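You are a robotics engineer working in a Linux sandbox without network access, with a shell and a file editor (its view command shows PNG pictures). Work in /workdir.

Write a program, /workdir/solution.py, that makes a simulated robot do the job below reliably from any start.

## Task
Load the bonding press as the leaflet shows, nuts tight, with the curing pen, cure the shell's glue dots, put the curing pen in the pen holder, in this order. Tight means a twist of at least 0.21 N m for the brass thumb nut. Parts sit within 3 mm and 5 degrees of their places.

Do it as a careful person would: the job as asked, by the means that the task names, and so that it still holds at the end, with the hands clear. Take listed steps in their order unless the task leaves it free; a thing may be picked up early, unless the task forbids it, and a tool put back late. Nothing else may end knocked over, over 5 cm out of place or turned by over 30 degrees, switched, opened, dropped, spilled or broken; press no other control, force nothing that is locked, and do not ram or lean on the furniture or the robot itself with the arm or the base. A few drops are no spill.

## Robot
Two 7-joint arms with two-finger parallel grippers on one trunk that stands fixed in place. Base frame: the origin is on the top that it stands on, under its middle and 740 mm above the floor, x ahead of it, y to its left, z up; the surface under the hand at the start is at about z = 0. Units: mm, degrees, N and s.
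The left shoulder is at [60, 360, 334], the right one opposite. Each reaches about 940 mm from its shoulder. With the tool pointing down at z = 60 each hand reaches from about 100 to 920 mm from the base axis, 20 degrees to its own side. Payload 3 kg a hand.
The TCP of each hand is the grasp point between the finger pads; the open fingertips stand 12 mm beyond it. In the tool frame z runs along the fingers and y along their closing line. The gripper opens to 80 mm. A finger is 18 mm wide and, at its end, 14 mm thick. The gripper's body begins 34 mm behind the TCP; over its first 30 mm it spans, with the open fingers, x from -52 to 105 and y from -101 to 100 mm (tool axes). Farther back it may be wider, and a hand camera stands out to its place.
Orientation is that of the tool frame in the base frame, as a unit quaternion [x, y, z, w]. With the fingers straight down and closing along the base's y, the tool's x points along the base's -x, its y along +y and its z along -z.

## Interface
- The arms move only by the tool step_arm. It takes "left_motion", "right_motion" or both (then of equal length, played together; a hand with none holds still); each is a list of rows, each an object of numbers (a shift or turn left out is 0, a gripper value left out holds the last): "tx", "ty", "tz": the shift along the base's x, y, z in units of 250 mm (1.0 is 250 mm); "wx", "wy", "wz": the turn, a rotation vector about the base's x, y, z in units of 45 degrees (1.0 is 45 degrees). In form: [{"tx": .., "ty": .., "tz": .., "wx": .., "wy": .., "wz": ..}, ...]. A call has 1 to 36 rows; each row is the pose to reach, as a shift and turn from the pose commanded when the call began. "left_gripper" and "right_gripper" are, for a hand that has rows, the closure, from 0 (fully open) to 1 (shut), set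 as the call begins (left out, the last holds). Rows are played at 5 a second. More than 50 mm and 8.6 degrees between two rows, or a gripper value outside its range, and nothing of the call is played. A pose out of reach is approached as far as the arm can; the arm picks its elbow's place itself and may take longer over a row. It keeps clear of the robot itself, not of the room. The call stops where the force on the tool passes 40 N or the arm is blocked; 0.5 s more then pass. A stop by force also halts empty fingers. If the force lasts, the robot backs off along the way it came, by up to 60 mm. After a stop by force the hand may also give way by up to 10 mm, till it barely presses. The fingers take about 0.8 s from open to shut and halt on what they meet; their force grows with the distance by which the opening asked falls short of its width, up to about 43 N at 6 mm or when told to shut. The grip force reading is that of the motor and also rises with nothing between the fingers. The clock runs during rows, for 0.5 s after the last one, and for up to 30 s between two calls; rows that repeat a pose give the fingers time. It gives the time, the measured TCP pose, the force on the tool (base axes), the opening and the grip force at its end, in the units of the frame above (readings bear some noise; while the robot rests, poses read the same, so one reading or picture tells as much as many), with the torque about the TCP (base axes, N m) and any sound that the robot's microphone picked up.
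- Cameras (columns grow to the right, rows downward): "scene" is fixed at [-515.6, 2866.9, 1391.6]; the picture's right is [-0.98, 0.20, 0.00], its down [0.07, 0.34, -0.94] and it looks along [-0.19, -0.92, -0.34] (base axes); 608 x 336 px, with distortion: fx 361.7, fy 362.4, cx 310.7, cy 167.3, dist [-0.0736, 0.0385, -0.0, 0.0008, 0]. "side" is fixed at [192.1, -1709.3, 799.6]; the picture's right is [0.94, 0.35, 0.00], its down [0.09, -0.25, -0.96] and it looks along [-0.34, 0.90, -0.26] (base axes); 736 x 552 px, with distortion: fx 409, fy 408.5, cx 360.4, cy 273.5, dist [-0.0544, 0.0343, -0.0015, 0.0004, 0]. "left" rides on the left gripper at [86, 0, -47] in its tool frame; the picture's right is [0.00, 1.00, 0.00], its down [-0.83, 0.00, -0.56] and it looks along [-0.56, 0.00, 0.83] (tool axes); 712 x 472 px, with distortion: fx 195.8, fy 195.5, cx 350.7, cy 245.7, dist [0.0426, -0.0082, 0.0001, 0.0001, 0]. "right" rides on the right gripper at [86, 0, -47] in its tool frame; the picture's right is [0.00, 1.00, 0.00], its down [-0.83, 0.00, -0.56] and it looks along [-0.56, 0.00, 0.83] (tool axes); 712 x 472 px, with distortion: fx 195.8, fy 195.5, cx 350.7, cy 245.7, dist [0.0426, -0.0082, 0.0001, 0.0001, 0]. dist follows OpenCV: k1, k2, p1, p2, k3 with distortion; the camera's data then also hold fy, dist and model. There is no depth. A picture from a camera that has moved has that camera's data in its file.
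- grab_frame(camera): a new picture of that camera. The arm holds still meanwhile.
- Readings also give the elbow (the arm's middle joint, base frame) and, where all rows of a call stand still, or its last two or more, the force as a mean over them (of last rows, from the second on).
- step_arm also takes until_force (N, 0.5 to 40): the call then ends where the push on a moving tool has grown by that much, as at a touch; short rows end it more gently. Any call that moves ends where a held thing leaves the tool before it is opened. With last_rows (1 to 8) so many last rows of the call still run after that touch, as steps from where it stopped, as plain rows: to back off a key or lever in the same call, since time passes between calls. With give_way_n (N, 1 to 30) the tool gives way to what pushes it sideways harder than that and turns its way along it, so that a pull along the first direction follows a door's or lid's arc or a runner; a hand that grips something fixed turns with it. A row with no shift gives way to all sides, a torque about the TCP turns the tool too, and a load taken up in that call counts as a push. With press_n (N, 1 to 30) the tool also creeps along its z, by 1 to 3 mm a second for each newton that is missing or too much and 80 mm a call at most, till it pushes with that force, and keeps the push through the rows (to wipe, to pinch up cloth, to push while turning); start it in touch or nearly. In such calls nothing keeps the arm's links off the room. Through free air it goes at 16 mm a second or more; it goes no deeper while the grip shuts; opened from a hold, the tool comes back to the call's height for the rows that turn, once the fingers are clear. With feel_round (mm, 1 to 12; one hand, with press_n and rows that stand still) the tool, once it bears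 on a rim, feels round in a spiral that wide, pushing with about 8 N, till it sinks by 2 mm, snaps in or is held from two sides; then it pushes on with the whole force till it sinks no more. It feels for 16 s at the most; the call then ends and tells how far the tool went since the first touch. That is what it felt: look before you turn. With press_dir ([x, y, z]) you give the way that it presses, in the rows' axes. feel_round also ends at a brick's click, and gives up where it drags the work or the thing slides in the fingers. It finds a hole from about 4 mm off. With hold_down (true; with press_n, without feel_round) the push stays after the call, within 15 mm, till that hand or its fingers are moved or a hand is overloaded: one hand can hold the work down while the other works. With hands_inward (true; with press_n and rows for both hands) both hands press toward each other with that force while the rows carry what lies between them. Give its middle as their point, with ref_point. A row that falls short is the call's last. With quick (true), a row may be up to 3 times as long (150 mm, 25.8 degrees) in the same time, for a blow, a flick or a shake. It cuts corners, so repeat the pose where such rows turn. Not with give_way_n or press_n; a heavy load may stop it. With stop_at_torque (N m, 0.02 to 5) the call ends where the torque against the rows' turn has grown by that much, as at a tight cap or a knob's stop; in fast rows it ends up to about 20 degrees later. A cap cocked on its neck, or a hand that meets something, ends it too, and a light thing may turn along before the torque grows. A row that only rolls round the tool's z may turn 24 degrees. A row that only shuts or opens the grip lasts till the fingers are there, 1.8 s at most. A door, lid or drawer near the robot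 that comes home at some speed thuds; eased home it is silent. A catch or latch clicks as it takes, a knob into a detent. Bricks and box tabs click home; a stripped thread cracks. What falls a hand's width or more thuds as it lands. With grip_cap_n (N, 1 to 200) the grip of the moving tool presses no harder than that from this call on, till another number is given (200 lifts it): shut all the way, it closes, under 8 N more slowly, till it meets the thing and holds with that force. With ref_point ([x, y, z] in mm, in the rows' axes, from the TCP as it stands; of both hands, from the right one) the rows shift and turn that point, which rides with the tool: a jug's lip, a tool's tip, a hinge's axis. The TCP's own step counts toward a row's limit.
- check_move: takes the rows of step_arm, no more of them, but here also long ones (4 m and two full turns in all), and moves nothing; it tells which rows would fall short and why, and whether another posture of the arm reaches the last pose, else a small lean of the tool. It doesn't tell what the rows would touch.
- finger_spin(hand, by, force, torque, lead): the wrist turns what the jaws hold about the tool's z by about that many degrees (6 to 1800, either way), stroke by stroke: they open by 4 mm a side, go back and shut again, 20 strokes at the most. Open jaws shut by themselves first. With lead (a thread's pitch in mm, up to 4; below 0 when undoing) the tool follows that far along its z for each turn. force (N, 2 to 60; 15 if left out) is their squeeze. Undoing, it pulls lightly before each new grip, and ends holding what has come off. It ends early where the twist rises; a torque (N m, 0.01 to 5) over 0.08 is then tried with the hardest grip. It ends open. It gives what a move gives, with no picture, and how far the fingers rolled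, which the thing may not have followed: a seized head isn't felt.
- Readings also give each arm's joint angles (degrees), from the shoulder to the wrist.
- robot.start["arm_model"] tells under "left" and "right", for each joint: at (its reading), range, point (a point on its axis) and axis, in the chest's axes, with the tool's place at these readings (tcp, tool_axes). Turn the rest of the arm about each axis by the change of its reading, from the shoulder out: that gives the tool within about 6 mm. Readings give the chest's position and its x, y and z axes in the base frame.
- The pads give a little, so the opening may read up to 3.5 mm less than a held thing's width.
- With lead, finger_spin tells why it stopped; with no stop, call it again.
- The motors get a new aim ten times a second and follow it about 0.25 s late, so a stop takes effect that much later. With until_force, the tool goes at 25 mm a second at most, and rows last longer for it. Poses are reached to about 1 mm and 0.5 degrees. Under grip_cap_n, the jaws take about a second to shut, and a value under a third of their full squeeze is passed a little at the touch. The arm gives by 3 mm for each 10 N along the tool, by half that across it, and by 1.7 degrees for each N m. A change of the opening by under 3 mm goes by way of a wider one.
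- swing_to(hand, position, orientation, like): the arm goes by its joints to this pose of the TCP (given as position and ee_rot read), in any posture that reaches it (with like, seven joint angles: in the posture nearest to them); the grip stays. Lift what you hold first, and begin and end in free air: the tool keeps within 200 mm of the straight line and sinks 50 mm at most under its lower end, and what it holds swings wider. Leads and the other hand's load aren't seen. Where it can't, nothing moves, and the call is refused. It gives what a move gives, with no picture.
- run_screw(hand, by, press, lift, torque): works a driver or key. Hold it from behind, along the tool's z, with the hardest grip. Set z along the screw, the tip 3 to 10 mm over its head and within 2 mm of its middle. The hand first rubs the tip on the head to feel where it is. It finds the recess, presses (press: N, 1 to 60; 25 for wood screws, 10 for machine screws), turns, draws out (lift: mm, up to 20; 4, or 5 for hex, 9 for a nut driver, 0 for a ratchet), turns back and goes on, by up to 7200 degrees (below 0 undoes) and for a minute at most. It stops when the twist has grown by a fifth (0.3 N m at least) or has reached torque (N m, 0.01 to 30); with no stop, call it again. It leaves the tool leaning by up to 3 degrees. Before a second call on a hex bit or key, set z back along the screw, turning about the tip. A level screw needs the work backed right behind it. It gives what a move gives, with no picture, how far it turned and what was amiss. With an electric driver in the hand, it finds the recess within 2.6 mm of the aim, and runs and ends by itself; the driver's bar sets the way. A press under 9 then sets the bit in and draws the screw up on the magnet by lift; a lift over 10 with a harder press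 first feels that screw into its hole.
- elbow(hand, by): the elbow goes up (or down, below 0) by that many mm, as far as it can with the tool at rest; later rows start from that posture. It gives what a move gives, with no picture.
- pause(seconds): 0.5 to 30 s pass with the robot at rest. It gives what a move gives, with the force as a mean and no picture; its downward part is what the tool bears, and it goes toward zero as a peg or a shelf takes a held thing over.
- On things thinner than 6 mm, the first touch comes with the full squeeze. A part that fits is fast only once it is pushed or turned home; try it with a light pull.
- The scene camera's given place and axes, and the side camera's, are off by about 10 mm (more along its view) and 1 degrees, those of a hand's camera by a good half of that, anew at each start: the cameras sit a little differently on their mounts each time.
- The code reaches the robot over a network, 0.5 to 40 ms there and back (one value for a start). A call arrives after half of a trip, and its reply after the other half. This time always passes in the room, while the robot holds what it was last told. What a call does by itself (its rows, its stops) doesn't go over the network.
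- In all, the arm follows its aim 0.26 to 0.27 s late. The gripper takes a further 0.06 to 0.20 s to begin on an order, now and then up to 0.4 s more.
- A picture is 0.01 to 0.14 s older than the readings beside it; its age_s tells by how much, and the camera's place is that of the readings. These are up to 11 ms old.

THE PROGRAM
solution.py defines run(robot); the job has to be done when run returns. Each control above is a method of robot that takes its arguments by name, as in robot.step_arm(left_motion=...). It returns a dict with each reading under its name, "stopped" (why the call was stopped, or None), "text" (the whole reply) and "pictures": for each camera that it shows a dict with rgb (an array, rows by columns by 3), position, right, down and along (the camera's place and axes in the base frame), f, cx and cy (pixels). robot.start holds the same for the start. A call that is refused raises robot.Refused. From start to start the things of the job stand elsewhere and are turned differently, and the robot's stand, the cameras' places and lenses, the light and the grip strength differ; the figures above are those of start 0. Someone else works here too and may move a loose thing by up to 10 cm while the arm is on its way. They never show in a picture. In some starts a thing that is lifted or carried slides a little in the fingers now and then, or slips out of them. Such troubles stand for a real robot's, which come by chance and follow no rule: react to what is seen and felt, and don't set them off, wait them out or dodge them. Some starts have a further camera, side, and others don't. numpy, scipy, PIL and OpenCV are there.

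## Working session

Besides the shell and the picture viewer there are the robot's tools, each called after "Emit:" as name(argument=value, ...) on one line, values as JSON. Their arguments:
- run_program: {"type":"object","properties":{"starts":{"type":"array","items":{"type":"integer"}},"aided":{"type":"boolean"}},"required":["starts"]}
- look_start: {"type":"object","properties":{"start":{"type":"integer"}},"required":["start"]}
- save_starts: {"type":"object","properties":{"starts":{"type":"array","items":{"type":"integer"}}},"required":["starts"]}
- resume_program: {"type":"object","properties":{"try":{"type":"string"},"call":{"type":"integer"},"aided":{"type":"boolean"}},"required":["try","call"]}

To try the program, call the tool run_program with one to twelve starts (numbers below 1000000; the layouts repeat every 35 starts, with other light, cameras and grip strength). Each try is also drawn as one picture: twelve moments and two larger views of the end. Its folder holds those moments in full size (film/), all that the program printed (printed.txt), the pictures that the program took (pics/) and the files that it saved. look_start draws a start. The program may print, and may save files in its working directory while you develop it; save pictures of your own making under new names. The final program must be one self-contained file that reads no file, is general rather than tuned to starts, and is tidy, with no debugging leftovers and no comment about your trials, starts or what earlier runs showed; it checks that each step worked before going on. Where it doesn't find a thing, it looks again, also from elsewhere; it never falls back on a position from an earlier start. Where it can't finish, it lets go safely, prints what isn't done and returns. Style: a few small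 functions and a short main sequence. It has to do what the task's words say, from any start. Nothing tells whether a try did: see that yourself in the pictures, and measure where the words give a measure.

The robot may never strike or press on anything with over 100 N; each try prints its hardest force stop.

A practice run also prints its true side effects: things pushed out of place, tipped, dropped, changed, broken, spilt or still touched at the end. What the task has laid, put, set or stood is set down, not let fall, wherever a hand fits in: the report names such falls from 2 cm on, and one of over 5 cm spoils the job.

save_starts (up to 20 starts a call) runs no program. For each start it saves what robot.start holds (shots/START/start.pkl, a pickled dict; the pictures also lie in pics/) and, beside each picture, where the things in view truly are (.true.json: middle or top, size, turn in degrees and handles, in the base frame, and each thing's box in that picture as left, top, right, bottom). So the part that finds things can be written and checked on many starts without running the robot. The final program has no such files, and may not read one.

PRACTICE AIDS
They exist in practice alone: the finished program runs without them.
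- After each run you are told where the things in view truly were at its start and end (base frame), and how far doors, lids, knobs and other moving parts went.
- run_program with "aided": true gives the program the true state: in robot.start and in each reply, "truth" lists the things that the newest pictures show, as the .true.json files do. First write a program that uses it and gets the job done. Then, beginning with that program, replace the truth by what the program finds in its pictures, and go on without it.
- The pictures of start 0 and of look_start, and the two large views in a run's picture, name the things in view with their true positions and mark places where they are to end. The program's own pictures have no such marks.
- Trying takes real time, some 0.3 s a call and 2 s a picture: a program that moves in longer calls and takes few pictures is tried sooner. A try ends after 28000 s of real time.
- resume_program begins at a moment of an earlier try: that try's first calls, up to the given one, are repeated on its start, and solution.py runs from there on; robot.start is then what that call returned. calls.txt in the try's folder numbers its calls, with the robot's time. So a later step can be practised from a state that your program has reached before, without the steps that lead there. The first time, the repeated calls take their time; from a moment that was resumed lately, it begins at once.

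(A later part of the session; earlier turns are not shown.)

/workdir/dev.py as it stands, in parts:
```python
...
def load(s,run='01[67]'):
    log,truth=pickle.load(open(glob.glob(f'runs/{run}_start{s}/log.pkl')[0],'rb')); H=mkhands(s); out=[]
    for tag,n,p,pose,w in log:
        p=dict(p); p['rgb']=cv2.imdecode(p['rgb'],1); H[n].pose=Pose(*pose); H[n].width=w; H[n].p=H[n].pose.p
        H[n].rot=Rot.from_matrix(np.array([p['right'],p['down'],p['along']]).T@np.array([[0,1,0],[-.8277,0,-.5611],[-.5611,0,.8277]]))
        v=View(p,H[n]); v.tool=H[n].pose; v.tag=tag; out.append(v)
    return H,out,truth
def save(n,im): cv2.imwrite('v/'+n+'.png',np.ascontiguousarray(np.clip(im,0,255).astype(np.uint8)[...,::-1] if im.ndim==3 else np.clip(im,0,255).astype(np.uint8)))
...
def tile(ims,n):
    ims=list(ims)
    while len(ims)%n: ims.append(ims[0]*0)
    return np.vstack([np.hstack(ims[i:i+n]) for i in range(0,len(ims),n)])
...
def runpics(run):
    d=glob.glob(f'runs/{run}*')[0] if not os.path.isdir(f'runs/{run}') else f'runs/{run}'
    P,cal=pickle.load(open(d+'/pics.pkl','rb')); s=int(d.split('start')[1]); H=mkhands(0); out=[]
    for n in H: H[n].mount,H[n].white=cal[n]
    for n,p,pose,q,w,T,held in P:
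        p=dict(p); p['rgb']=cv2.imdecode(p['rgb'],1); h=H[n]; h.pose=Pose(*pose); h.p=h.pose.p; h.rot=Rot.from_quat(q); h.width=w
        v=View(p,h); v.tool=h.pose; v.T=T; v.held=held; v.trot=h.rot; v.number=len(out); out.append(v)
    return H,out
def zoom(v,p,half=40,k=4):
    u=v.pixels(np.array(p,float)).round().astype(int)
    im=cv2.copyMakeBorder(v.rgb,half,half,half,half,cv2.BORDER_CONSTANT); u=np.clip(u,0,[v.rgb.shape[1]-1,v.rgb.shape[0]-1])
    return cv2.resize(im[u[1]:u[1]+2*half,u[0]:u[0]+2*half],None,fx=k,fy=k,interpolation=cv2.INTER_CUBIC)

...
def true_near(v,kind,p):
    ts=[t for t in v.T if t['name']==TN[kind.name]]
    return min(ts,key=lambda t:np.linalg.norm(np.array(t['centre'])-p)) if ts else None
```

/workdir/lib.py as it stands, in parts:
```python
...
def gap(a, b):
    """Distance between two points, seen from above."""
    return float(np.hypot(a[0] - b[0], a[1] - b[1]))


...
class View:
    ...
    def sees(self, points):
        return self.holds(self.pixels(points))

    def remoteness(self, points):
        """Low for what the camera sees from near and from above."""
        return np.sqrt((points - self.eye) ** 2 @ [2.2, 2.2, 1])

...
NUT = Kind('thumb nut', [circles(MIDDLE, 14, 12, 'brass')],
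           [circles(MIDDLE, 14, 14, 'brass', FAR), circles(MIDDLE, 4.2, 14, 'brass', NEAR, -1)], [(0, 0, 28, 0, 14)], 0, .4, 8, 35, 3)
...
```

```bash
cd /workdir; ./lg 029_start11 "load glass" 190
```

```text
  333 load glass
  333  slide <glass [435.8 228.8  10.4] y108.8 t11.4 s0.48 m0.57> [-40.  -69.3   0. ]
  337    ->  <glass [436.4 228.7  10.4] y108.3 t11.4 s0.48 m0.57>TRUE[436.0, 228.0, 12.0] y-72.0 t12 z[0.0, 25.0]
  341   STOP r (432.4,216.0,30.6 y19 l0) F [0.1, -1.5, 0.0] 8 :  
  348   -> True 
  348  find_near glass [408.4 180.2  10.4]
  359    -> [<glass [403.2 164.7   2.2] y107.3 t0.5 s0.36 m0.51>] 
  359    -> [] 
  359    -> [] 
  359    -> [] 
  359    -> [] 
  370  choose <glass [402.8 164.2   1. ] y107.0 t0.5 s0.39 m0.00> [<glass [225.1  -0.3  77. ] y90.0>] [ ]
  370   -> [r w76 (402.8,164.1,13.8 y107 l0)->(225.0,-0.3,89.8 y90 l0)] 
  377    ->  <glass [403.1 163.9   1. ] y107.1 t0.5 s0.39 m0.00>TRUE[403.0, 164.0, 2.0] y-73.0 t0 z[0.0, 4.0]
  391   ->  width 57.3
  393  STOP r (266.1,45.0,139.0 y94 l-0) F [-0.3, 0.7, -0.2] 10 : the held thing left the tool 
  393  !! load the glass slipped out of the fingers
  394 find_near glass [266.1  45.  139. ]
  405   -> [<glass [377.2 110.5   1.5] y108.5 t1.6 s0.38 m0.53>] 
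  405   -> [] 
  405   -> [] 
  405   -> [] 
  405   -> [] 
  415 load glass
  415  choose <glass [376.5 110.4   4.9] y107.3 t2.9 s0.17 m0.00> [<glass [225.1  -0.3  77. ] y90.0>] [ ]
  415  choose <glass [376.5 110.4   4.9] y107.3 t2.9 s0.17 m0.00> [<glass [400.  -10.2   0. ] y90.0>] [ ]
  415  slide <glass [376.5 110.4   4.9] y107.3 t2.9 s0.17 m0.00> [ 6.9 39.4  0. ]
  422    find_near glass [376.5 110.4   4.9]
  435      -> [<glass [387.   36.2   2.2] y108.1 s0.40 m0.56>] 
  435      -> [] 
  435      -> [] 
  435      -> [] 
  435      -> [] 
  445    !! recheck the glass is not where it was
  445   !! slide the glass is not where it was
  445  !! load the glass is not where it was
  445 load glass
  445  choose <glass [386.7  36.    1.8] y108.1 t0.5 s0.42 m0.00> [<glass [225.1  -0.3  77. ] y90.0>] [ ]
  445   -> [r w76 (386.8,35.9,14.5 y108 l0)->(225.1,-0.3,89.8 y90 l1)] 
  449    ->  <glass [386.7  35.    1.8] y108.4 t0.5 s0.42 m0.00>TRUE[387.0, 35.0, 2.0] y-72.0 t180 z[0.0, 4.0]
  461   ->  width 56.9
  464    ->  #63 w56.9 held [-1.  -0.  14.7] centre [225.9   0.6 112.4] TRUE[226.0, 0.0, 112.0] y-90.0 t180 z[110.0, 115.0]
  470   STOP r (224.9,-1.5,91.2 y90 l-0) F [-0.2, 1.1, -0.1] 7 :  
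  470   -> True (224.9,-1.5,91.2 y90 l-0) F[-0.2, 1.1, -0.1]
  474   -> <glass [223.9  -0.8  77. ] y89.9 s0.32 m0.00> off [-1.1 -0.5  0. ] TRUE[224.0, -1.0, 79.0] y-90.0 t180 z[77.0, 81.0]
  474 load pressure plate
  474  choose <plate [ 182.4 -371.     0. ] y104.5 s0.55 m0.48> [<plate [225.1  -0.3  81. ] y90.0>] []
  474  choose <plate [ 182.4 -371.     0. ] y104.5 s0.55 m0.48> [<plate [ 380.  -170.2    0. ] y0.0>] [ ]
  474  slide <plate [ 182.4 -371.     0. ] y104.5 s0.55 m0.48> [ 105.  -181.9    0. ]
  487    ->  <plate [ 182.5 -370.6    0. ] y104.5 s0.55 m0.48>TRUE[182.0, -371.0, 23.0] y-76.0 t0 z[0.0, 45.0]
  492   STOP r (203.5,-447.1,32.9 y-35 l45) F [0.9, -0.7, 2.5] 11 :  
  506   -> True 
  506  find_near pressure plate [ 256.  -497.9    0. ]
  516    -> [<plate [ 277.7 -532.9    0. ] y104.0 s0.60 m0.61>] 
  516    -> [] 
  516    -> [] 
  516    -> [] 
  516    -> [] 
  516  choose <plate [ 277.7 -532.9    0. ] y104.0 s0.60 m0.61> [<plate [225.1  -0.3  81. ] y90.0>] []
  516   -> [r w52 (277.7,-532.9,38.0 y14 l20)->(225.1,-0.3,119.0 y75 l20)] 
  523    ->  <plate [ 278.1 -532.4    0. ] y104.0 s0.60 m0.61>TRUE[278.0, -532.0, 23.0] y-76.0 t0 z[0.0, 45.0]
  536   ->  width 31.9
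  538  STOP r (323.4,-489.6,183.9 y12 l20) F [-0.2, 0.9, 0.2] 7 : the held thing left the tool 
  538  !! load the pressure plate slipped out of the fingers
  539 find_near pressure plate [ 323.4 -489.6  183.9]
  549   -> [<plate [ 276.9 -536.6    0. ] y99.0 s0.64 m0.50>] 
  549   -> [] 
  549   -> [] 
  549   -> [] 
  549   -> [] 
  549 load pressure plate
  549  choose <plate [ 276.9 -536.6    0. ] y99.0 s0.64 m0.50> [<plate [225.1  -0.3  81. ] y90.0>] []
  549   -> [r w52 (276.9,-536.6,38.0 y9 l20)->(225.1,-0.3,119.0 y75 l20)] 
  555    ->  <plate [ 277.5 -536.3    0. ] y99.0 s0.64 m0.50>TRUE[277.0, -536.0, 23.0] y-81.0 t0 z[0.0, 45.0]
  570   ->  width 32.1
  575    ->  #74 w32.1 held [-12.9   0.   35.7] centre [223.8  -2.5 154.7] TRUE[223.0, -3.0, 155.0] y-90.0 t0 z[132.0, 177.0]
  583   STOP r (225.1,-0.7,126.6 y-0 l20) F [-0.7, -0.4, -4.6] 13 :  
  583    ->  #75 w32.0 held [-12.9   0.   35.7] centre [225.   -0.6 111.1] TRUE[224.0, -1.0, 111.0] y-90.0 t0 z[88.0, 133.0]
  586   STOP r (225.9,0.3,119.3 y0 l20) F [-0.8, -0.1, -2.4] 5  sank
  586   -> True (225.9,0.3,119.3 y0 l20) F[-0.8, -0.1, -2.4]
  589   -> <plate [224.7   0.2  81. ] y90.5 s0.74 m0.00> off [-0.4  0.5  0. ] TRUE[225.0, 0.0, 103.0] y-90.0 t0 z[81.0, 126.0]
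  589 choose <nut [ 158.1 -160.7    0. ] s0.77 m0.79> [<nut [225.   77.7 106. ]>] [ ]
  596  -> [l w46 (158.1,-160.7,16.0 y-75 l0)->(225.1,-78.3,122.0 y-120 l-0)] 
  606   ->  <nut [ 157.4 -160.3    0. ] s0.77 m0.79>TRUE[158.0, -161.0, 7.0] y-55.0 t0 z[0.0, 14.0]
  618  ->  width 27.0
  620   ->  #78 w27.0 held [-0.2  0.  15.9] centre [223.2 -79.2 147.3] TRUE[223.0, -80.0, 147.0] y-100.0 t0 z[140.0, 154.0]
  627  STOP l (225.1,-77.6,122.4 y-120 l-0) F [0.4, 0.3, 0.2] 5 :  
  627  -> True (225.1,-77.6,122.4 y-120 l-0) F[0.4, 0.3, 0.2]
  627 spin left <nut [225.1 -78.3 106. ]> 1080
  690  SPUN (225.0,-77.6,118.8 y99 l-1) rolled 1040.0 strokes 7 [17.6, 15.4, 48.7, 142.5, -22.9, 29.9, -175.0] [0.04, -0.02, -0.02] 
  698  ->  <nut [225.1 -78.3 101.8]>TRUE[225.0, -78.0, 110.0] y-65.0 t0 z[103.0, 117.0] j7 -47.5
  698 choose <nut [ 260.7 -231.3    0. ] s0.78 m0.77> [<nut [225.   77.7 106. ]>] [ ]
  698  -> [l w46 (260.7,-231.3,16.0 y-120 l0)->(225.0,77.7,122.0 y-90 l-0)] 
  700   ->  <nut [ 260.2 -230.8    0. ] s0.78 m0.77>TRUE[260.0, -231.0, 7.0] y136.0 t0 z[0.0, 14.0]
  714  ->  width 26.5
  718   ->  #81 w26.5 held [-0.1  0.  15.4] centre [224.9  77.9 148.9] TRUE[225.0, 78.0, 149.0] y166.0 t0 z[142.0, 156.0]
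  724  STOP l (225.1,78.3,121.9 y-90 l0) F [0.0, -0.4, 0.7] 5 :  
  724  -> True (225.1,78.3,121.9 y-90 l0) F[0.0, -0.4, 0.7]
  724 spin left <nut [225.   77.7 106. ]> 1080
  788  SPUN (224.8,78.7,117.9 y110 l0) rolled 1060.0 strokes 7 [61.9, -9.1, -2.6, 169.5, 0.8, 19.5, -191.7] [-0.01, 0.0, 0.0] 
  795  ->  <nut [225.   77.7 102.3]>TRUE[225.0, 78.0, 110.0] y-175.0 t0 z[103.0, 117.0] j7 -57.4
  795 choose <nut [225.   77.7 102.3]> [<nut [225.   77.7 102.3]>] [ ]
  803  -> [r w46 (225.0,77.7,118.3 y105 l0)->(225.0,77.7,118.3 y90 l-0)] 
  823 spin right <nut [225.   77.7 102.3]> 957.60
  885  SPUN (224.8,77.9,116.2 y47 l-0) rolled 958.0 strokes 7 [35.8, 11.7, 31.6, 143.9, -12.8, 26.1, 31.3] [0.01, 0.0, 0.02] 
  891  ->  <nut [225.   77.7  98.8]>TRUE[225.0, 78.0, 106.0] y-57.0 t0 z[99.0, 113.0] j7 -45.2
  891 choose <nut [225.1 -78.3 101.8]> [<nut [225.1 -78.3 101.8]>] [ ]
  900  -> [l w46 (225.1,-78.3,117.8 y-105 l0)->(225.1,-78.3,117.8 y-90 l-0)] 
  917 spin left <nut [225.1 -78.3 101.8]> 813.60
  969  SPUN (225.4,-78.0,116.7 y161 l-0) rolled 814.0 strokes 6 [12.2, 18.0, 53.5, 142.1, -28.6, 30.6, -109.9] [0.02, 0.03, 0.01] 
  974  ->  <nut [225.1 -78.3  99.5]>TRUE[225.0, -78.0, 107.0] y-154.0 t0 z[100.0, 114.0] j7 -47.7
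  974 choose <nut [225.1 -78.3  99.5]> [<nut [225.1 -78.3  99.5]>] [ ]
  974  -> [l w46 (225.1,-78.3,115.5 y-120 l0)->(225.1,-78.3,115.5 y-120 l-0)] 
  988 spin left <nut [225.1 -78.3  99.5]> 900
 1055  SPUN (225.1,-78.1,117.1 y-71 l0) rolled 723.0 strokes 8 [32.8, 12.3, 34.6, 143.2, -15.1, 27.7, 9.0] [0.02, 0.0, 0.01] 
 1060  ->  <nut [225.1 -78.3  98. ]>TRUE[225.0, -78.0, 106.0] y-178.0 t0 z[99.0, 113.0] j7 -45.2
 1060 choose <nut [225.1 -78.3  98. ]> [<nut [225.1 -78.3  98. ]>] [ ]
 1060  -> [l w46 (225.1,-78.3,114.0 y-120 l0)->(225.1,-78.3,114.0 y-120 l-0)] 
 1068 spin left <nut [225.1 -78.3  98. ]> 900
 1080  SPUN (225.0,-78.1,113.9 y-135 l0) rolled 1.0 strokes 2 [28.9, 13.5, 38.0, 143.1, -18.1, 27.4, -52.6] [0.03, 0.01, -0.01] 
 1080  STOP l (225.0,-78.1,113.9 y-135 l0) F [0.2, 0.9, -0.4] the twist at the wrist rose to the torque asked for 
 1085  -> the twist at the wrist rose to the torque asked for <nut [225.1 -78.3  97.5]>TRUE[225.0, -78.0, 106.0] y-178.0 t0 z[99.0, 113.0] j7 -44.9
 1085 choose <nut [225.   77.7  98.8]> [<nut [225.   77.7  98.8]>] [ ]
 1093  -> [r w46 (225.0,77.7,114.8 y105 l0)->(225.0,77.7,114.8 y90 l-0)] 
 1113 spin right <nut [225.   77.7  98.8]> 900
 1142  SPUN (225.5,77.6,113.5 y141 l-0) rolled 199.0 strokes 4 [28.3, 13.6, 38.4, 143.3, -18.5, 27.1, -58.1] [0.0, 0.02, 0.0] 
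 1142  STOP r (225.5,77.6,113.5 y141 l-0) F [-0.5, 0.2, 0.4] the twist at the wrist rose to the torque asked for 
 1146  -> the twist at the wrist rose to the torque asked for <nut [225.   77.7  98.9]>TRUE[225.0, 78.0, 106.0] y-140.0 t0 z[99.0, 113.0] j7 -44.4
 1146 choose <nut [225.1 -78.3  97.5]> [<nut [225.1 -78.3  97.5]>] [ ]
 1155  -> [l w46 (225.1,-78.3,113.5 y-120 l0)->(225.1,-78.3,113.5 y-120 l-0)] 
 1172 spin left <nut [225.1 -78.3  97.5]> 900
 1195  SPUN (225.3,-78.1,113.7 y164 l-0) rolled 60.0 strokes 4 [17.2, 16.6, 48.7, 142.5, -26.4, 29.1, -108.0] [0.0, -0.03, 0.0] 
 1195  STOP l (225.3,-78.1,113.7 y164 l-0) F [-0.1, 0.2, 0.2] the twist at the wrist rose to the torque asked for 
 1201  -> the twist at the wrist rose to the torque asked for <nut [225.1 -78.3  97.9]>TRUE[225.0, -78.0, 106.0] y-178.0 t0 z[99.0, 113.0] j7 -45.7
 1209 cure
 1209  load curing pen
 1209  choose <pen [ 339.8 -370.4    6. ] s0.82 m0.00> [<pen [206.1  44.7 108.7]>] []
 1209   -> [l w40 (339.8,-370.4,117.0 y165 l10)->(206.1,44.7,219.7 y-120 l10)] 
 1215    ->  <pen [ 340.3 -370.3    6. ] s0.82 m0.00>TRUE[340.0, -370.0, 67.0] y-90.0 t0 z[6.0, 128.0]
 1227   ->  width 17.5
 1231   ->  #94 w17.5 held [-19.    0.  109.3] centre [205.9  45.2 240.6] TRUE[206.0, 45.0, 241.0] y-15.0 t0 z[179.0, 302.0]
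 1246   ->  #95 w17.5 held [-19.    0.  109.3] centre [244.2  44.1 239.6] TRUE[244.0, 44.0, 239.0] y-15.0 t0 z[178.0, 301.0]
 1261   ->  #96 w17.5 held [-19.    0.  109.3] centre [243.6 -46.1 238.5] TRUE[244.0, -46.0, 238.0] y-15.0 t0 z[177.0, 299.0]
 1274   ->  #97 w17.5 held [-19.    0.  109.3] centre [205.8 -46.  237.9] TRUE[206.0, -46.0, 238.0] y-15.0 t0 z[177.0, 299.0]
 1288    ->  #98 w17.5 held [-19.    0.  109.3] centre [ 339.1 -369.7  137.1] TRUE[339.0, -370.0, 137.0] y-90.0 t0 z[76.0, 198.0]
 1299   STOP l (339.7,-371.7,117.0 y165 l10) F [0.0, -0.6, -0.2] 25 :  
 1299   -> True (339.7,-371.7,117.0 y165 l10) F[0.0, -0.6, -0.2]
 1302   -> <pen [ 340.1 -370.9    6. ] s0.70 m0.00> off [ 0.2 -0.5  0. ] TRUE[339.0, -371.0, 67.0] y-90.0 t0 z[6.0, 128.0]
 1302  is_pale [45 19]
 1308   -> True 0.120 [array([35.2, 36.2, 35.6], dtype=float32), array([38.1, 43.7, 43.8], dtype=float32)]
 1308  is_pale [45 -19]
 1309   -> True 0.052 [array([31.2, 34.5, 34.7], dtype=float32), array([31.1, 35.9, 36.7], dtype=float32)]
 1309  is_pale [-45 -19]
 1311   -> True 0.061 [array([33.3, 36.1, 36.7], dtype=float32), array([31.2, 35.8, 36.7], dtype=float32)]
 1311  is_pale [-45 19]
 1313   -> True 0.115 [array([34.5, 35.8, 35.3], dtype=float32), array([33.8, 38.8, 39.3], dtype=float32)]
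 1321 choose <nut [225.1 -78.3  97.9]> [<nut [225.1 -78.3  97.9]>] [ ]
 1321  -> [l w46 (225.1,-78.3,113.9 y-120 l0)->(225.1,-78.3,113.9 y-90 l-0)] 
 1331 PROBE before TRUE[225.0, -78.0, 106.0] y-178.0 t0 z[99.0, 113.0]
 1341 PROBE -0.6 -0.04
 1342 PROBE -0.8 0.11
 1343 PROBE -1.2 0.12
 1344 PROBE -1.9 0.19
 1345 PROBE -2.5 0.17
 1346 PROBE -3.3 0.12
 1346 PROBE -4.0 -0.1
 1348 PROBE -4.4 0.16
 1348 PROBE -5.1 -0.01
 1349 PROBE -5.6 0.04
 1350 PROBE -6.4 0.0
 1351 PROBE -6.9 0.01
 1352 PROBE -7.6 0.09
 1353 PROBE -8.2 0.01
 1356 PROBE after TRUE[225.0, -78.0, 106.0] y-178.0 t0 z[99.0, 113.0]
 1356 choose <nut [225.   77.7  98.9]> [<nut [225.   77.7  98.9]>] [ ]
 1365  -> [r w46 (225.0,77.7,114.9 y105 l0)->(225.0,77.7,114.9 y90 l-0)] 
 1374 PROBE before TRUE[225.0, 78.0, 106.0] y-140.0 t0 z[99.0, 113.0]
 1388 PROBE -0.2 0.18
 1388 PROBE -0.6 0.18
 1389 PROBE -1.5 0.04
 1390 PROBE -1.8 0.18
 1391 PROBE -2.6 0.13
 1392 PROBE -3.0 0.11
 1393 PROBE -3.8 0.06
 1394 PROBE -4.2 0.1
 1396 PROBE -5.2 0.03
 1397 PROBE -5.6 0.0
 1398 PROBE -5.9 0.1
 1399 PROBE -6.8 0.11
 1400 PROBE -7.3 0.12
 1401 PROBE -8.1 0.05
 1405 PROBE after TRUE[225.0, 78.0, 106.0] y-140.0 t0 z[99.0, 113.0]
 1412 END 1245
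```

```bash
cd /workdir; ./lg 029_start32 "load loc" 170; ./lg 029_start4 "load display" 170
```

```text
  155 load pin
  155  choose <pin [ 211.2 -161.3    0. ] s0.86 m0.60> [<pin [ 238.5 -214.1   54. ]>] [  ]
  184  choose <pin [ 211.2 -161.3    0. ] s0.86 m0.60> [<pin [420. 175.   0.]>] [  ]
  184  !! load no hand can get at the pin
  184 END 202
  361 load display
  361  choose <display [  8.7 240.5   0. ] y61.5 s0.67 m0.77> [<display [174.8  50.1  67. ] y90.0>] [ ]
  361  choose <display [  8.7 240.5   0. ] y61.5 s0.67 m0.77> [<display [490.  365.1   0. ] y135.0>] [   ]
  361  !! load no hand can get at the display
  368 END 333
```

```bash
cd /workdir; ./lg 029_start5 "load loc" 170 | head -75; cat t_hold.py; cat t_pin4.py | head -30
```

```text
   84 load pin
   84  choose <pin [324.9 157.3   0. ] s0.92 m0.89> [<pin [238.3  85.8  54. ]>] [  ]
  116   -> [r w21 (324.9,163.3,24.0 y90 l30)->(314.4,19.1,78.0 y60 l30)] 
  127    ->  <pin [325.6 156.8   0. ] s0.92 m0.89>TRUE[326.0, 157.0, 16.0] y-51.0 t0 z[0.0, 31.0]
  138   ->  width 13.0
  140    ->  #23 w13.0 held [-6.7  0.  23.4] centre [311.   13.5 109.4] TRUE[311.0, 14.0, 109.0] y-82.0 t0 z[94.0, 125.0]
  147   STOP r (314.2,19.0,79.3 y60 l30) F [1.4, -0.1, 0.6] 8 :  
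  147   -> True (314.2,19.0,79.3 y60 l30) F[1.4, -0.1, 0.6]
  150   -> <pin [310.7  13.5  54. ] s0.92 m0.00> off [-0.6 -0.4  0. ] TRUE[311.0, 14.0, 70.0] y-82.0 t0 z[54.0, 85.0]
  150  choose <pin [429.6  36.2   0. ] s0.97 m0.89> [<pin [238.3  85.8  54. ]>] [  ]
  150   -> [r w30 (429.6,36.2,24.0 y45 l10)->(238.4,13.8,78.0 y120 l10)] 
  154    ->  <pin [429.9  36.1   0. ] s0.97 m0.89>TRUE[431.0, 37.0, 16.0] y81.0 t0 z[0.0, 31.0]
  168   ->  width 12.9
  171    ->  #26 w12.9 held [-4.6  0.  22.7] centre [239.2  13.5 110.4] TRUE[239.0, 14.0, 110.0] y155.0 t0 z[95.0, 126.0]
  178   STOP r (238.9,13.7,85.5 y119 l10) F [0.1, -1.0, -0.7] 5 :  
  178    ->  #27 w12.9 held [-4.6  0.  22.7] centre [238.6  14.2  77.9] TRUE[238.0, 15.0, 78.0] y155.0 t0 z[62.0, 93.0]
  184   STOP r (239.9,12.3,77.6 y120 l9) F [-0.6, 1.8, 0.9] 5  sank
  184   -> True (239.9,12.3,77.6 y120 l9) F[-0.6, 1.8, 0.9]
  188   -> <pin [239.1  13.2  54. ] s0.97 m0.00> off [ 0.8 -0.6  0. ] TRUE[239.0, 14.0, 70.0] y156.0 t0 z[54.0, 85.0]
  188  choose <pin [370.  188.5   0. ] s0.93 m0.89> [<pin [238.3  85.8  54. ]>] [  ]
  188   -> [r w30 (370.0,188.5,24.0 y90 l10)->(238.3,85.8,78.0 y-180 l10)] 
  192    ->  <pin [369.7 188.7   0. ] s0.93 m0.89>TRUE[370.0, 189.0, 16.0] y91.0 t0 z[0.0, 31.0]
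  206   ->  width 12.4
  210    ->  #30 w12.4 held [-4.3  0.  23.4] centre [239.   85.8 110. ] TRUE[239.0, 86.0, 110.0] y-179.0 t0 z[95.0, 126.0]
  218   STOP r (239.0,86.3,77.8 y-180 l10) F [0.3, -0.6, 1.6] 9 :  
  218   -> True (239.0,86.3,77.8 y-180 l10) F[0.3, -0.6, 1.6]
  221   -> <pin [238.8  86.3  54. ] s0.99 m0.00> off [0.5 0.5 0. ] TRUE[239.0, 86.0, 70.0] y-179.0 t0 z[54.0, 85.0]
  221  choose <pin [474.2  55.5   0. ] s0.89 m0.89> [<pin [311.3  85.9  54. ]>] [  ]
  221   -> [r w30 (474.2,55.5,24.0 y15 l0)->(311.3,85.9,78.0 y120 l-0)] 
  229    ->  <pin [474.2  55.    0. ] s0.89 m0.89>TRUE[475.0, 56.0, 16.0] y115.0 t0 z[0.0, 31.0]
  243   ->  width 13.1
  247  SOUND heard: thud
  247  STOP r (312.1,85.4,118.4 y121 l0) F [-0.2, 1.0, 1.1] 19 : the held thing left the tool 
  247  !! load the pin slipped out of the fingers
  248 find_near pin [312.1  85.4 118.4]
  259   -> [<pin [388.2  91.9   0. ] s0.39 m0.79>] 
  259   -> [] 
  259   -> [] 
  259   -> [] 
  259   -> [] 
  259   -> [] 
  259   -> [] 
  259   -> [] 
  259   -> [] 
  259   -> [] 
  259 load pin
  259  choose <pin [388.2  91.9   0. ] s0.39 m0.79> [<pin [311.3  85.9  54. ]>] [  ]
  259   -> [r w30 (388.2,91.9,24.0 y165 l0)->(311.3,85.9,78.0 y120 l-0)] 
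  272    ->  <pin [388.2  91.9   0. ] s0.39 m0.79>TRUE[387.0, 90.0, 16.0] y-12.0 t180 z[0.0, 31.0]
  286   ->  width 12.8
  288    ->  #37 w12.8 held [-0.1  0.  26.5] centre [311.7  85.8 106.8] TRUE[311.0, 86.0, 109.0] y-56.0 t179 z[93.0, 124.0]
  295   STOP r (311.1,86.1,88.5 y120 l0) F [-0.3, 0.5, 0.1] 5 :  
  295    ->  #38 w12.8 held [-0.1  0.  26.5] centre [311.1  86.2  77.5] TRUE[311.0, 87.0, 80.0] y-57.0 t180 z[64.0, 95.0]
  312    ->  #39 w12.9 held [-0.1 -0.  24.3] centre [309.1  87.8  78.3] TRUE[309.0, 88.0, 80.0] y-52.0 t172 z[63.0, 96.0]
  312   -> False (309.1,87.7,87.1 y120 l0) F[-1.2, -2.5, 7.2]
  313    ->  #40 w12.9 held [-0.1 -0.  24.3] centre [309.7  86.8 105.8] TRUE[310.0, 87.0, 107.0] y-52.0 t172 z[91.0, 124.0]
  320   STOP r (311.3,86.4,87.0 y120 l0) F [-0.6, 0.2, 0.7] 5 :  
  320    ->  #41 w12.9 held [-0.1 -0.  24.3] centre [311.3  86.4  78.2] TRUE[311.0, 87.0, 79.0] y-52.0 t171 z[63.0, 96.0]
  337    ->  #42 w12.9 held [-0.1 -0.  24.3] centre [308.8  89.1  76.3] TRUE[309.0, 89.0, 78.0] y-46.0 t151 z[61.0, 96.0]
  337   -> False (308.8,89.0,85.1 y120 l0) F[-1.5, 5.0, 6.7]
  338    ->  #43 w12.9 held [-0.1 -0.  24.3] centre [308.5  85.6 105.5] TRUE[309.0, 85.0, 108.0] y-46.0 t151 z[90.0, 125.0]
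  345   STOP r (311.1,85.6,86.5 y120 l0) F [0.2, -0.2, 1.1] 5 :  
  345    ->  #44 w12.9 held [-0.1  0.  22.8] centre [311.1  85.7  79.2] TRUE[311.0, 85.0, 80.0] y-46.0 t151 z[62.0, 97.0]
  362    ->  #45 w12.9 held [-0.1  0.  22.8] centre [317.6  82.   79. ] TRUE[318.0, 82.0, 80.0] y-47.0 t152 z[62.0, 97.0]
  362   -> False (317.6,81.9,86.3 y120 l-0) F[0.1, 3.4, 8.9]
  363  !! load the pin would not go into its place
  363 put_back right
  366    ->  #46 w12.9 held [-0.1  0.  22.8] centre [388.5  91.6  54.9] TRUE[389.0, 92.0, 56.0] y-2.0 t152 z[38.0, 73.0]
  373   STOP r (388.3,91.5,22.4 y164 l0) F [-0.9, 0.1, 0.6] 6 :  
  373   -> True (388.3,91.5,22.4 y164 l0) F[-0.9, 0.1, 0.6]
  376 load pin
  376  choose <pin [388.2  91.9   0. ] s0.39 m0.79> [<pin [311.3  85.9  54. ]>] [  ]
  376   -> [r w30 (388.2,91.9,24.0 y165 l0)->(311.3,85.9,78.0 y120 l-0)] 
  380    find_near pin [388.2  91.9   0. ]
  392      -> [<pin [375.2  97.5   0. ] s0.51 m0.88>] 
from dev import *
for run in sys.argv[1:]:
  H,V=runpics(run)
  for v in V:
    if v.held:
        kind=KINDS[v.held[0]]; p=v.tool.p+v.trot.apply(v.held[1]); rot=v.trot*Rot.from_quat(v.held[2])
        r=[fit(kind.edges,p-d*UP,rot,[v],np.eye(6)[2:3],1.) for d in (0,4,8)]
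        q,_,s=max(r,key=lambda x:x[2]); t=true_near(v,kind,p)
        print(v.number,kind.name,'slip %.1f score %.2f'%(p[2]-q[2],s),'true slip %.1f'%(p[2]-np.mean(t['foot_top_z'])+max(x[4] for x in kind.solids)/2) if t else '',[round(x[2],2) for x in r])
from dev import *
import lib
K={k.name:k for k in vars(lib).values() if isinstance(k,Kind)}
def bench(s):
    H,V,T,(q,y)=loadc(s); fx,th,low=pickle.load(open(f'cache/bench{s}.pkl','rb'))
    mk=lambda L:[Thing(K[n],p,Rot.from_quat(q)) for n,p,q in L]
    F=mk(fx); b=Bench(F[0],list(H.values())); b.fixed=F; b.low=low; b.things=mk(th)
    return b,V,T
if __name__=='__main__':
  # cache per-view layers round the true pins and strong false spots
  for s in STARTS:
    t0=time.time()
    b,V,T=bench(s); V=[v for v in V if v.tag=='survey']
    hs=b.heights(); V=[b.unknown_part(v,hs,0) for v in V]; c=b.top
    free=hs[b.cells(c.points(0))]<1
    tp=[t['centre'] for t in T if t['name']=='locating pin']
    def layers(z,sign,radius):
        pts=c.points(z); px=[v.pixels(pts).astype(np.float32) for v in V]
        costs=np.array([np.where(v.holds(w),v.remoteness(pts),np.inf) for v,w in zip(V,px)],np.float32)
        order=np.argsort(costs,0)[:7]; L=[]
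        for v,w in zip(V,px):
            l=sign*cv2.remap(channel(v,'shine'),w,None,cv2.INTER_LINEAR,borderMode=cv2.BORDER_REPLICATE)
            l=cv2.GaussianBlur(l,(0,0),radius/4.5/c.cell)
            sh=[np.round(heading(a)[:2]*radius/c.cell).astype(int) for a in range(0,180,30)]
            L.append(l-np.max([np.roll(l,s,(0,1))+np.roll(l,-s,(0,1)) for s in sh],0)/2)
        L=np.take_along_axis(np.array(L),order,0); C=np.take_along_axis(costs,order,0)
        return np.where(np.isfinite(C),L,np.nan).astype(np.float16)
    pickle.dump((layers(31.,1,7.5),layers(0.,-1,15),layers(2.,-1,9),free,tp,c.x,c.y),open(f'cache/lay{s}.pkl','wb')); print(s,time.time()-t0,flush=True)
```

```bash
cd /workdir; head -22 runs/029_start32/log.txt | grep -v search | cut -c1-200; grep -A16 "\-> *<press" runs/029_start32/log.txt | cut -c1-200;  grep -A16 "\-> *<press" runs/029_start4/log.txt | cut -c1-200; grep -c check_move runs/029_start32/calls.txt runs/029_start4/calls.txt; tail -5 runs/029_start4/calls.txt
```

```text
    0 get_bearings
    2  survey [[45 330 20] [18 480 15] [0 330 20] [-14 480 15] [-45 520 15] [-40 330 20]]
   44   -> [#0 #1 #2 #3 #4 #5] 
   84   -> [<leaflet [ 526.6 -288.1    0. ] y-84.6 s0.57 m0.43>] 
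   84   -> [<card [ 535.3 -584.8    0. ] y-89.8 s0.70 m0.91>] 
   84   -> [<pen [ 390.  -622.1    0. ] s0.66 m0.61>] 
   84   -> [<plate [ 249.2 -527.3    0. ] y63.5 s0.44 m0.60>] 
   84   -> [<shell [ 93.2 132.3   0. ] y38.4 s0.71 m0.71>] 
   84   -> [<display [ 429.5 -239.8    0. ] y152.6 s0.48 m0.68>] 
   84   -> [<nut [ 411.3 -337.1    0. ] s0.73 m0.75> <nut [ 402.4 -479.2    0. ] s0.72 m0.66>] 
   84   -> [<glass [523.4  34.7   0.5] y85.1 t3.7 s0.33 m0.41>] 
   84   -> [<pin [375.9  50.9   0. ] s0.88 m0.89> <pin [482.4 121.7   0. ] s0.81 m0.89> <pin [ 211.2 -161.2    0. ] s0.67 m0.51>] 
   84  survey [[60 300 25] [30 400 10] [5 500 5] [-20 270 30] [-30 470 5] [-60 400 15]]
  155  ->  <press [ 275.  -250.1    0. ] y90.0>
<leaflet [ 526.3 -288.1    0. ] y-84.5 s0.55 m0.47>
<card [ 535.4 -585.1    0. ] y-89.8 s0.68 m0.96>
<holder [ 389.9 -620.2    0. ] y0.0>
<pen [ 389.9 -620.2    6. ] s0.72 m0.00>
<plate [ 249.2 -527.2    0. ] y63.5 s0.35 m0.57>
<shell [ 93.  132.2   0. ] y38.3 s0.69 m0.70>
<display [ 429.8 -240.2    0. ] y152.8 s0.50 m0.73>
<nut [ 402.5 -479.6    0. ] s0.74 m0.84>
<nut [ 411.5 -336.8    0. ] s0.75 m0.81>
<glass [523.7  34.5   0. ] y85.5 t7.2 s0.33 m0.40>
<pin [483.2 121.7   0. ] s0.93 m0.89>
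<pin [375.9  50.9   0. ] s0.86 m0.89>
<pin [ 211.2 -161.3    0. ] s0.86 m0.60>
<pin [216.9  39.7   0. ] s0.28 m0.46>[array([ 2.3, -5.5, -8.8,  0.3,  0.9,  0.4]), array([ -6.5,  -0.3, -11.9,   0.2,   0.4,  -0.3])](np.float64(0.05853173881777707), np.float64(0.0), 12, 12)
  155 load locating pin
  155  choose <pin [ 211.2 -161.3    0. ] s0.86 m0.60> [<pin [ 238.5 -214.1   54. ]>] [  ]
   85  ->  <press [174.8  50.1   0. ] y90.0>
<leaflet [440.9  45.2   0. ] y-96.1 s0.53 m0.64>
<card [ 435.2 -285.3    0. ] y-90.0 s0.79 m1.12>
<holder [ 289.7 -320.1    0. ] y0.0>
<pen [ 289.7 -320.1    6. ] s0.78 m0.00>
<plate [ 189.  -152.7    0. ] y68.3 s0.44 m0.46>
<shell [292.9 218.1   0. ] y43.9 s0.80 m0.77>
<display [  8.7 240.5   0. ] y61.5 s0.67 m0.77>
<nut [ 377.8 -218.1    0. ] s0.82 m0.76>
<nut [312.7 -72.9   0. ] s0.74 m0.77>
<glass [359.4 334.6  13. ] y104.3 t1.0 s0.55 m0.61>
<pin [348.3  92.9   0. ] s0.97 m0.89>
<pin [353.6  55.1   0. ] s0.97 m0.89>
<pin [313.3  59.2   0. ] s0.92 m0.89>
<pin [285.6 298.6   0. ] s0.91 m0.89>[array([ 0.2,  1.9,  2.9,  0. , -0.6, -0.4]), array([-5.6,  0.9,  6.2, -0.3,  0.3,  0.4])](np.float64(0.07134523213470345), np.float64(0.0), 14, 14)
   85 load locating pin
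   85  choose <pin [313.3  59.2   0. ] s0.92 m0.89> [<pin [138.3  86.1  54. ]>] [  ]
runs/029_start32/calls.txt:16
runs/029_start4/calls.txt:34
243 358.7 s step_arm
244 359.9 s step_arm
245 360.8 s step_arm
246 360.8 s grab_frame
247 368.3 s step_arm
```

```bash
cd /workdir; python -u - <<E
from dev import *
import json
for s in range(35):
    T={}
    for f in glob.glob(f'shots/{s}/pics/*.true.json'):
        j=json.load(open(f)); j=j if isinstance(j,list) else j.get('things',j)
        for t in j: T[(t['name'],tuple(t['centre']))]=t
    odd=[(t['name'],t['centre'],t['tilt']) for t in T.values() if t['tilt']>3 and t['name'] not in('leaflet','cover glass')]
    if odd: print(s,odd)
H,V=runpics('029_start32')
for v in V[:14]:
    t=[t for t in v.T if t['name']=='locating pin' and gap(t['centre'],(217,38))<40]
    print(v.number,t and (t[0]['centre'],t[0]['tilt']),end='; ')
near=lambda V,p,n:sorted([v for v in V if v.sees(np.array(p,float))],key=lambda v:v.remoteness(np.array(p,float)))[:n]
H4,V4=runpics('029_start4')
H5,V5=runpics('029_start5')
ims=[zoom(v,(217,38,5),40,4) for v in near(V,(217,38,5),2)]+[zoom(v,(211,-161,15),80,2) for v in near(V,(211,-161,15),2)]+[zoom(v,(8,240,5),80,2) for v in near(V4,(8,240,5),2)]
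ims+=[zoom(V5[k],(387,90,15),20,8) for k in (33,34,35,36)]
ims+=[zoom(v,(478,-330,14),32,5) for v in near([v for v in V5 if true_near(v,NUT,np.array([478,-330,14])) and true_near(v,NUT,np.array([478,-330,14]))['centre'][2]==14],(478,-330,14),2)]
save('a',tile(ims,4))
E
./lg 029_start5 "load locating" 170 | tail -n +76 | grep -v "^ *[0-9]* *-> \[\] *$" | tail -45
```

```text
  645  -> [l w38 (209.2,-299.4,16.0 y-15 l40)->(360.0,-125.1,16.0 y-90 l40)] 
  658   ->  <nut [ 208.7 -298.8    0. ] s0.77 m0.80>TRUE[209.0, -299.0, 7.0] y-7.0 t0 z[0.0, 14.0]
  666  ->  width 26.8
  670   ->  #81 w26.8 held [-10.4   0.   12.7] centre [ 360.5 -124.7   41.8] TRUE[360.0, -125.0, 42.0] y-81.0 t0 z[35.0, 49.0]
  677  STOP l (360.0,-125.6,16.1 y-90 l40) F [-0.4, 0.1, 0.2] 6 :  
  677  -> True (360.0,-125.6,16.1 y-90 l40) F[-0.4, 0.1, 0.2]
  680 choose <nut [ 360.  -125.1    0. ]> [<nut [274.8 127.8 106. ]>] [ ]
  680  -> [l w46 (360.0,-125.1,16.0 y-105 l0)->(274.9,-28.2,122.0 y-120 l-0)] 
  683   ->  <nut [ 360.6 -125.5    0. ]>TRUE[360.0, -126.0, 7.0] y-81.0 t0 z[0.0, 14.0]
  696  ->  width 26.8
  698   ->  #83 w26.7 held [ 0.1  0.  15.8] centre [275.9 -28.1 147.4] TRUE[276.0, -29.0, 147.0] y-96.0 t1 z[140.0, 155.0]
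  704  STOP l (275.3,-27.5,122.5 y-119 l-0) F [0.0, 0.6, 1.0] 5 :  
  704  -> True (275.3,-27.5,122.5 y-119 l-0) F[0.0, 0.6, 1.0]
  704 spin left <nut [274.9 -28.2 106. ]> 1080
  770  SPUN (275.1,-27.7,118.9 y70 l-0) rolled 1070.0 strokes 7 [-13.4, 21.9, 68.9, 146.0, -41.0, 32.4, -199.9] [-0.03, 0.03, 0.02] 
  777  ->  <nut [274.9 -28.2 101.8]>TRUE[275.0, -28.0, 110.0] y-93.0 t0 z[103.0, 117.0] j7 -68.9
  777 choose <nut [ 491.6 -345.4    0. ] s0.69 m0.73> [<nut [274.8 127.8 106. ]>] [ ]
  785  -> [r w46 (491.6,-345.4,16.0 y30 l0)->(274.8,127.8,122.0 y90 l-0)] 
  791   ->  <nut [ 491.4 -345.9    0. ] s0.69 m0.73>TRUE[492.0, -345.0, 7.0] y-51.0 t0 z[0.0, 14.0]
  804  !! take the thumb nut slipped out of the fingers
  805 STOP r (491.6,-345.3,52.0 y30 l0) F [-0.3, 0.9, 0.4] 2 : the held thing left the tool 
  805 find_near thumb nut [ 491.6 -345.4   50.3]
  814 survey [[60 300 25] [30 400 10] [5 500 5] [-20 270 30] [-30 470 5] [-60 400 15]]
  860  -> [#89 #90 #91 #92 #93 #94] 
  860 survey [[45 330 20] [18 480 15] [0 330 20] [-14 480 15] [-45 520 15] [-40 330 20]]
  909  -> [#103 #104 #105 #106 #107 #108] 
  917 choose <nut [274.9 -28.2 101.8]> [<nut [274.9 -28.2 101.8]>] [ ]
  917  -> [l w46 (274.9,-28.2,117.8 y-105 l0)->(274.9,-28.2,117.8 y-120 l-0)] 
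  926 PROBE before TRUE[275.0, -28.0, 110.0] y-93.0 t0 z[103.0, 117.0]
  936 PROBE -0.6 -0.02
  937 PROBE -1.1 -0.01
  938 PROBE -1.9 -0.01
  939 PROBE -2.3 0.02
  940 PROBE -3.0 0.03
  941 PROBE -3.5 0.01
  942 PROBE -4.3 -0.01
  943 PROBE -4.7 0.0
  944 PROBE -5.3 0.02
  945 PROBE -6.1 -0.01
  946 PROBE -6.6 -0.03
  947 PROBE -7.1 0.01
  949 PROBE -7.9 -0.03
  950 PROBE -8.3 0.01
  954 PROBE after TRUE[275.0, -28.0, 110.0] y-100.0 t0 z[103.0, 117.0]
  961 END 873Traceback (most recent call last):
  File "<stdin>", line 7, in <module>
KeyError: 'centre'
```

```bash
cd /workdir; head -c 600 shots/32/pics/*left.true.json; echo; python -u - <<E
from dev import *
import json
for s in range(35):
    T={}
    for f in glob.glob(f'shots/{s}/pics/*.true.json'):
        j=json.load(open(f)); j=j if isinstance(j,list) else j.get('things',j)
        for t in j:
            if 'centre' in t: T[(t['name'],tuple(t['centre']))]=t
    odd=[(t['name'],t['centre'],t.get('tilt')) for t in T.values() if t.get('tilt',0)>3 and t['name'] not in('leaflet','cover glass')]
    if odd: print(s,odd)
H,V=runpics('029_start32')
for v in V[:14]:
    t=[t for t in v.T if t['name']=='locating pin' and gap(t['centre'],(217,38))<40]
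    print(v.number,t and (t[0]['centre'],t[0]['tilt']),end='; ')
near=lambda V,p,n:sorted([v for v in V if v.sees(np.array(p,float))],key=lambda v:v.remoteness(np.array(p,float)))[:n]
H4,V4=runpics('029_start4')
H5,V5=runpics('029_start5')
ims=[zoom(v,(217,38,5),40,4) for v in near(V,(217,38,5),2)]+[zoom(v,(211,-161,15),80,2) for v in near(V,(211,-161,15),2)]+[zoom(v,(8,240,5),80,2) for v in near(V4,(8,240,5),2)]
ims+=[zoom(V5[k],(387,90,15),20,8) for k in (33,34,35,36)]
ims+=[zoom(v,(478,-330,14),32,5) for v in near(V5[86:],(478,-330,14),2)]
save('a',tile(ims,4))
print([t for t in V5[87].T if 'nut' in t['name']])
E
```

```text
{"time_s": 0.0, "things": [{"name": "locating pin", "centre": [376.0, 51.0, 16.0], "size": [14.0, 14.0, 31.0], "yaw": -106.0, "tilt": 0, "foot_top_z": [0.0, 31.0], "box": [424, 102, 436, 114]}, {"name": "locating pin", "centre": [484.0, 122.0, 16.0], "size": [14.0, 14.0, 31.0], "yaw": 7.0, "tilt": 0, "foot_top_z": [0.0, 31.0], "box": [448, 171, 459, 180]}, {"name": "locating pin", "centre": [211.0, -161.0, 16.0], "size": [14.0, 14.0, 31.0], "yaw": 114.0, "tilt": 0, "foot_top_z": [0.0, 31.0]}, {"name": "grey cover shell", "centre": [93.0, 132.0, 7.0], "size": [104.0, 58.0, 13.0], "yaw": -142.0,
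0 []; 1 []; 2 ([217.0, 38.0, 7.0], 90); 3 ([217.0, 38.0, 7.0], 90); 4 ([217.0, 38.0, 7.0], 90); 5 ([217.0, 38.0, 7.0], 90); 6 ([217.0, 38.0, 7.0], 90); 7 ([217.0, 38.0, 7.0], 90); 8 ([217.0, 38.0, 7.0], 90); 9 ([217.0, 38.0, 7.0], 90); 10 ([217.0, 38.0, 7.0], 90); 11 ([217.0, 38.0, 7.0], 90); 12 ([217.0, 38.0, 7.0], 90); 13 ([217.0, 38.0, 7.0], 90); [{'name': 'brass thumb nut', 'centre': [275.0, -28.0, 110.0], 'size': [28.0, 28.0, 14.0], 'yaw': -93.0, 'tilt': 0, 'foot_top_z': [103.0, 117.0]}, {'name': 'brass thumb nut', 'centre': [478.0, -330.0, 14.0], 'size': [28.0, 28.0, 14.0], 'yaw': 51.0, 'tilt': 90, 'foot_top_z': [-1.0, 30.0]}]
```

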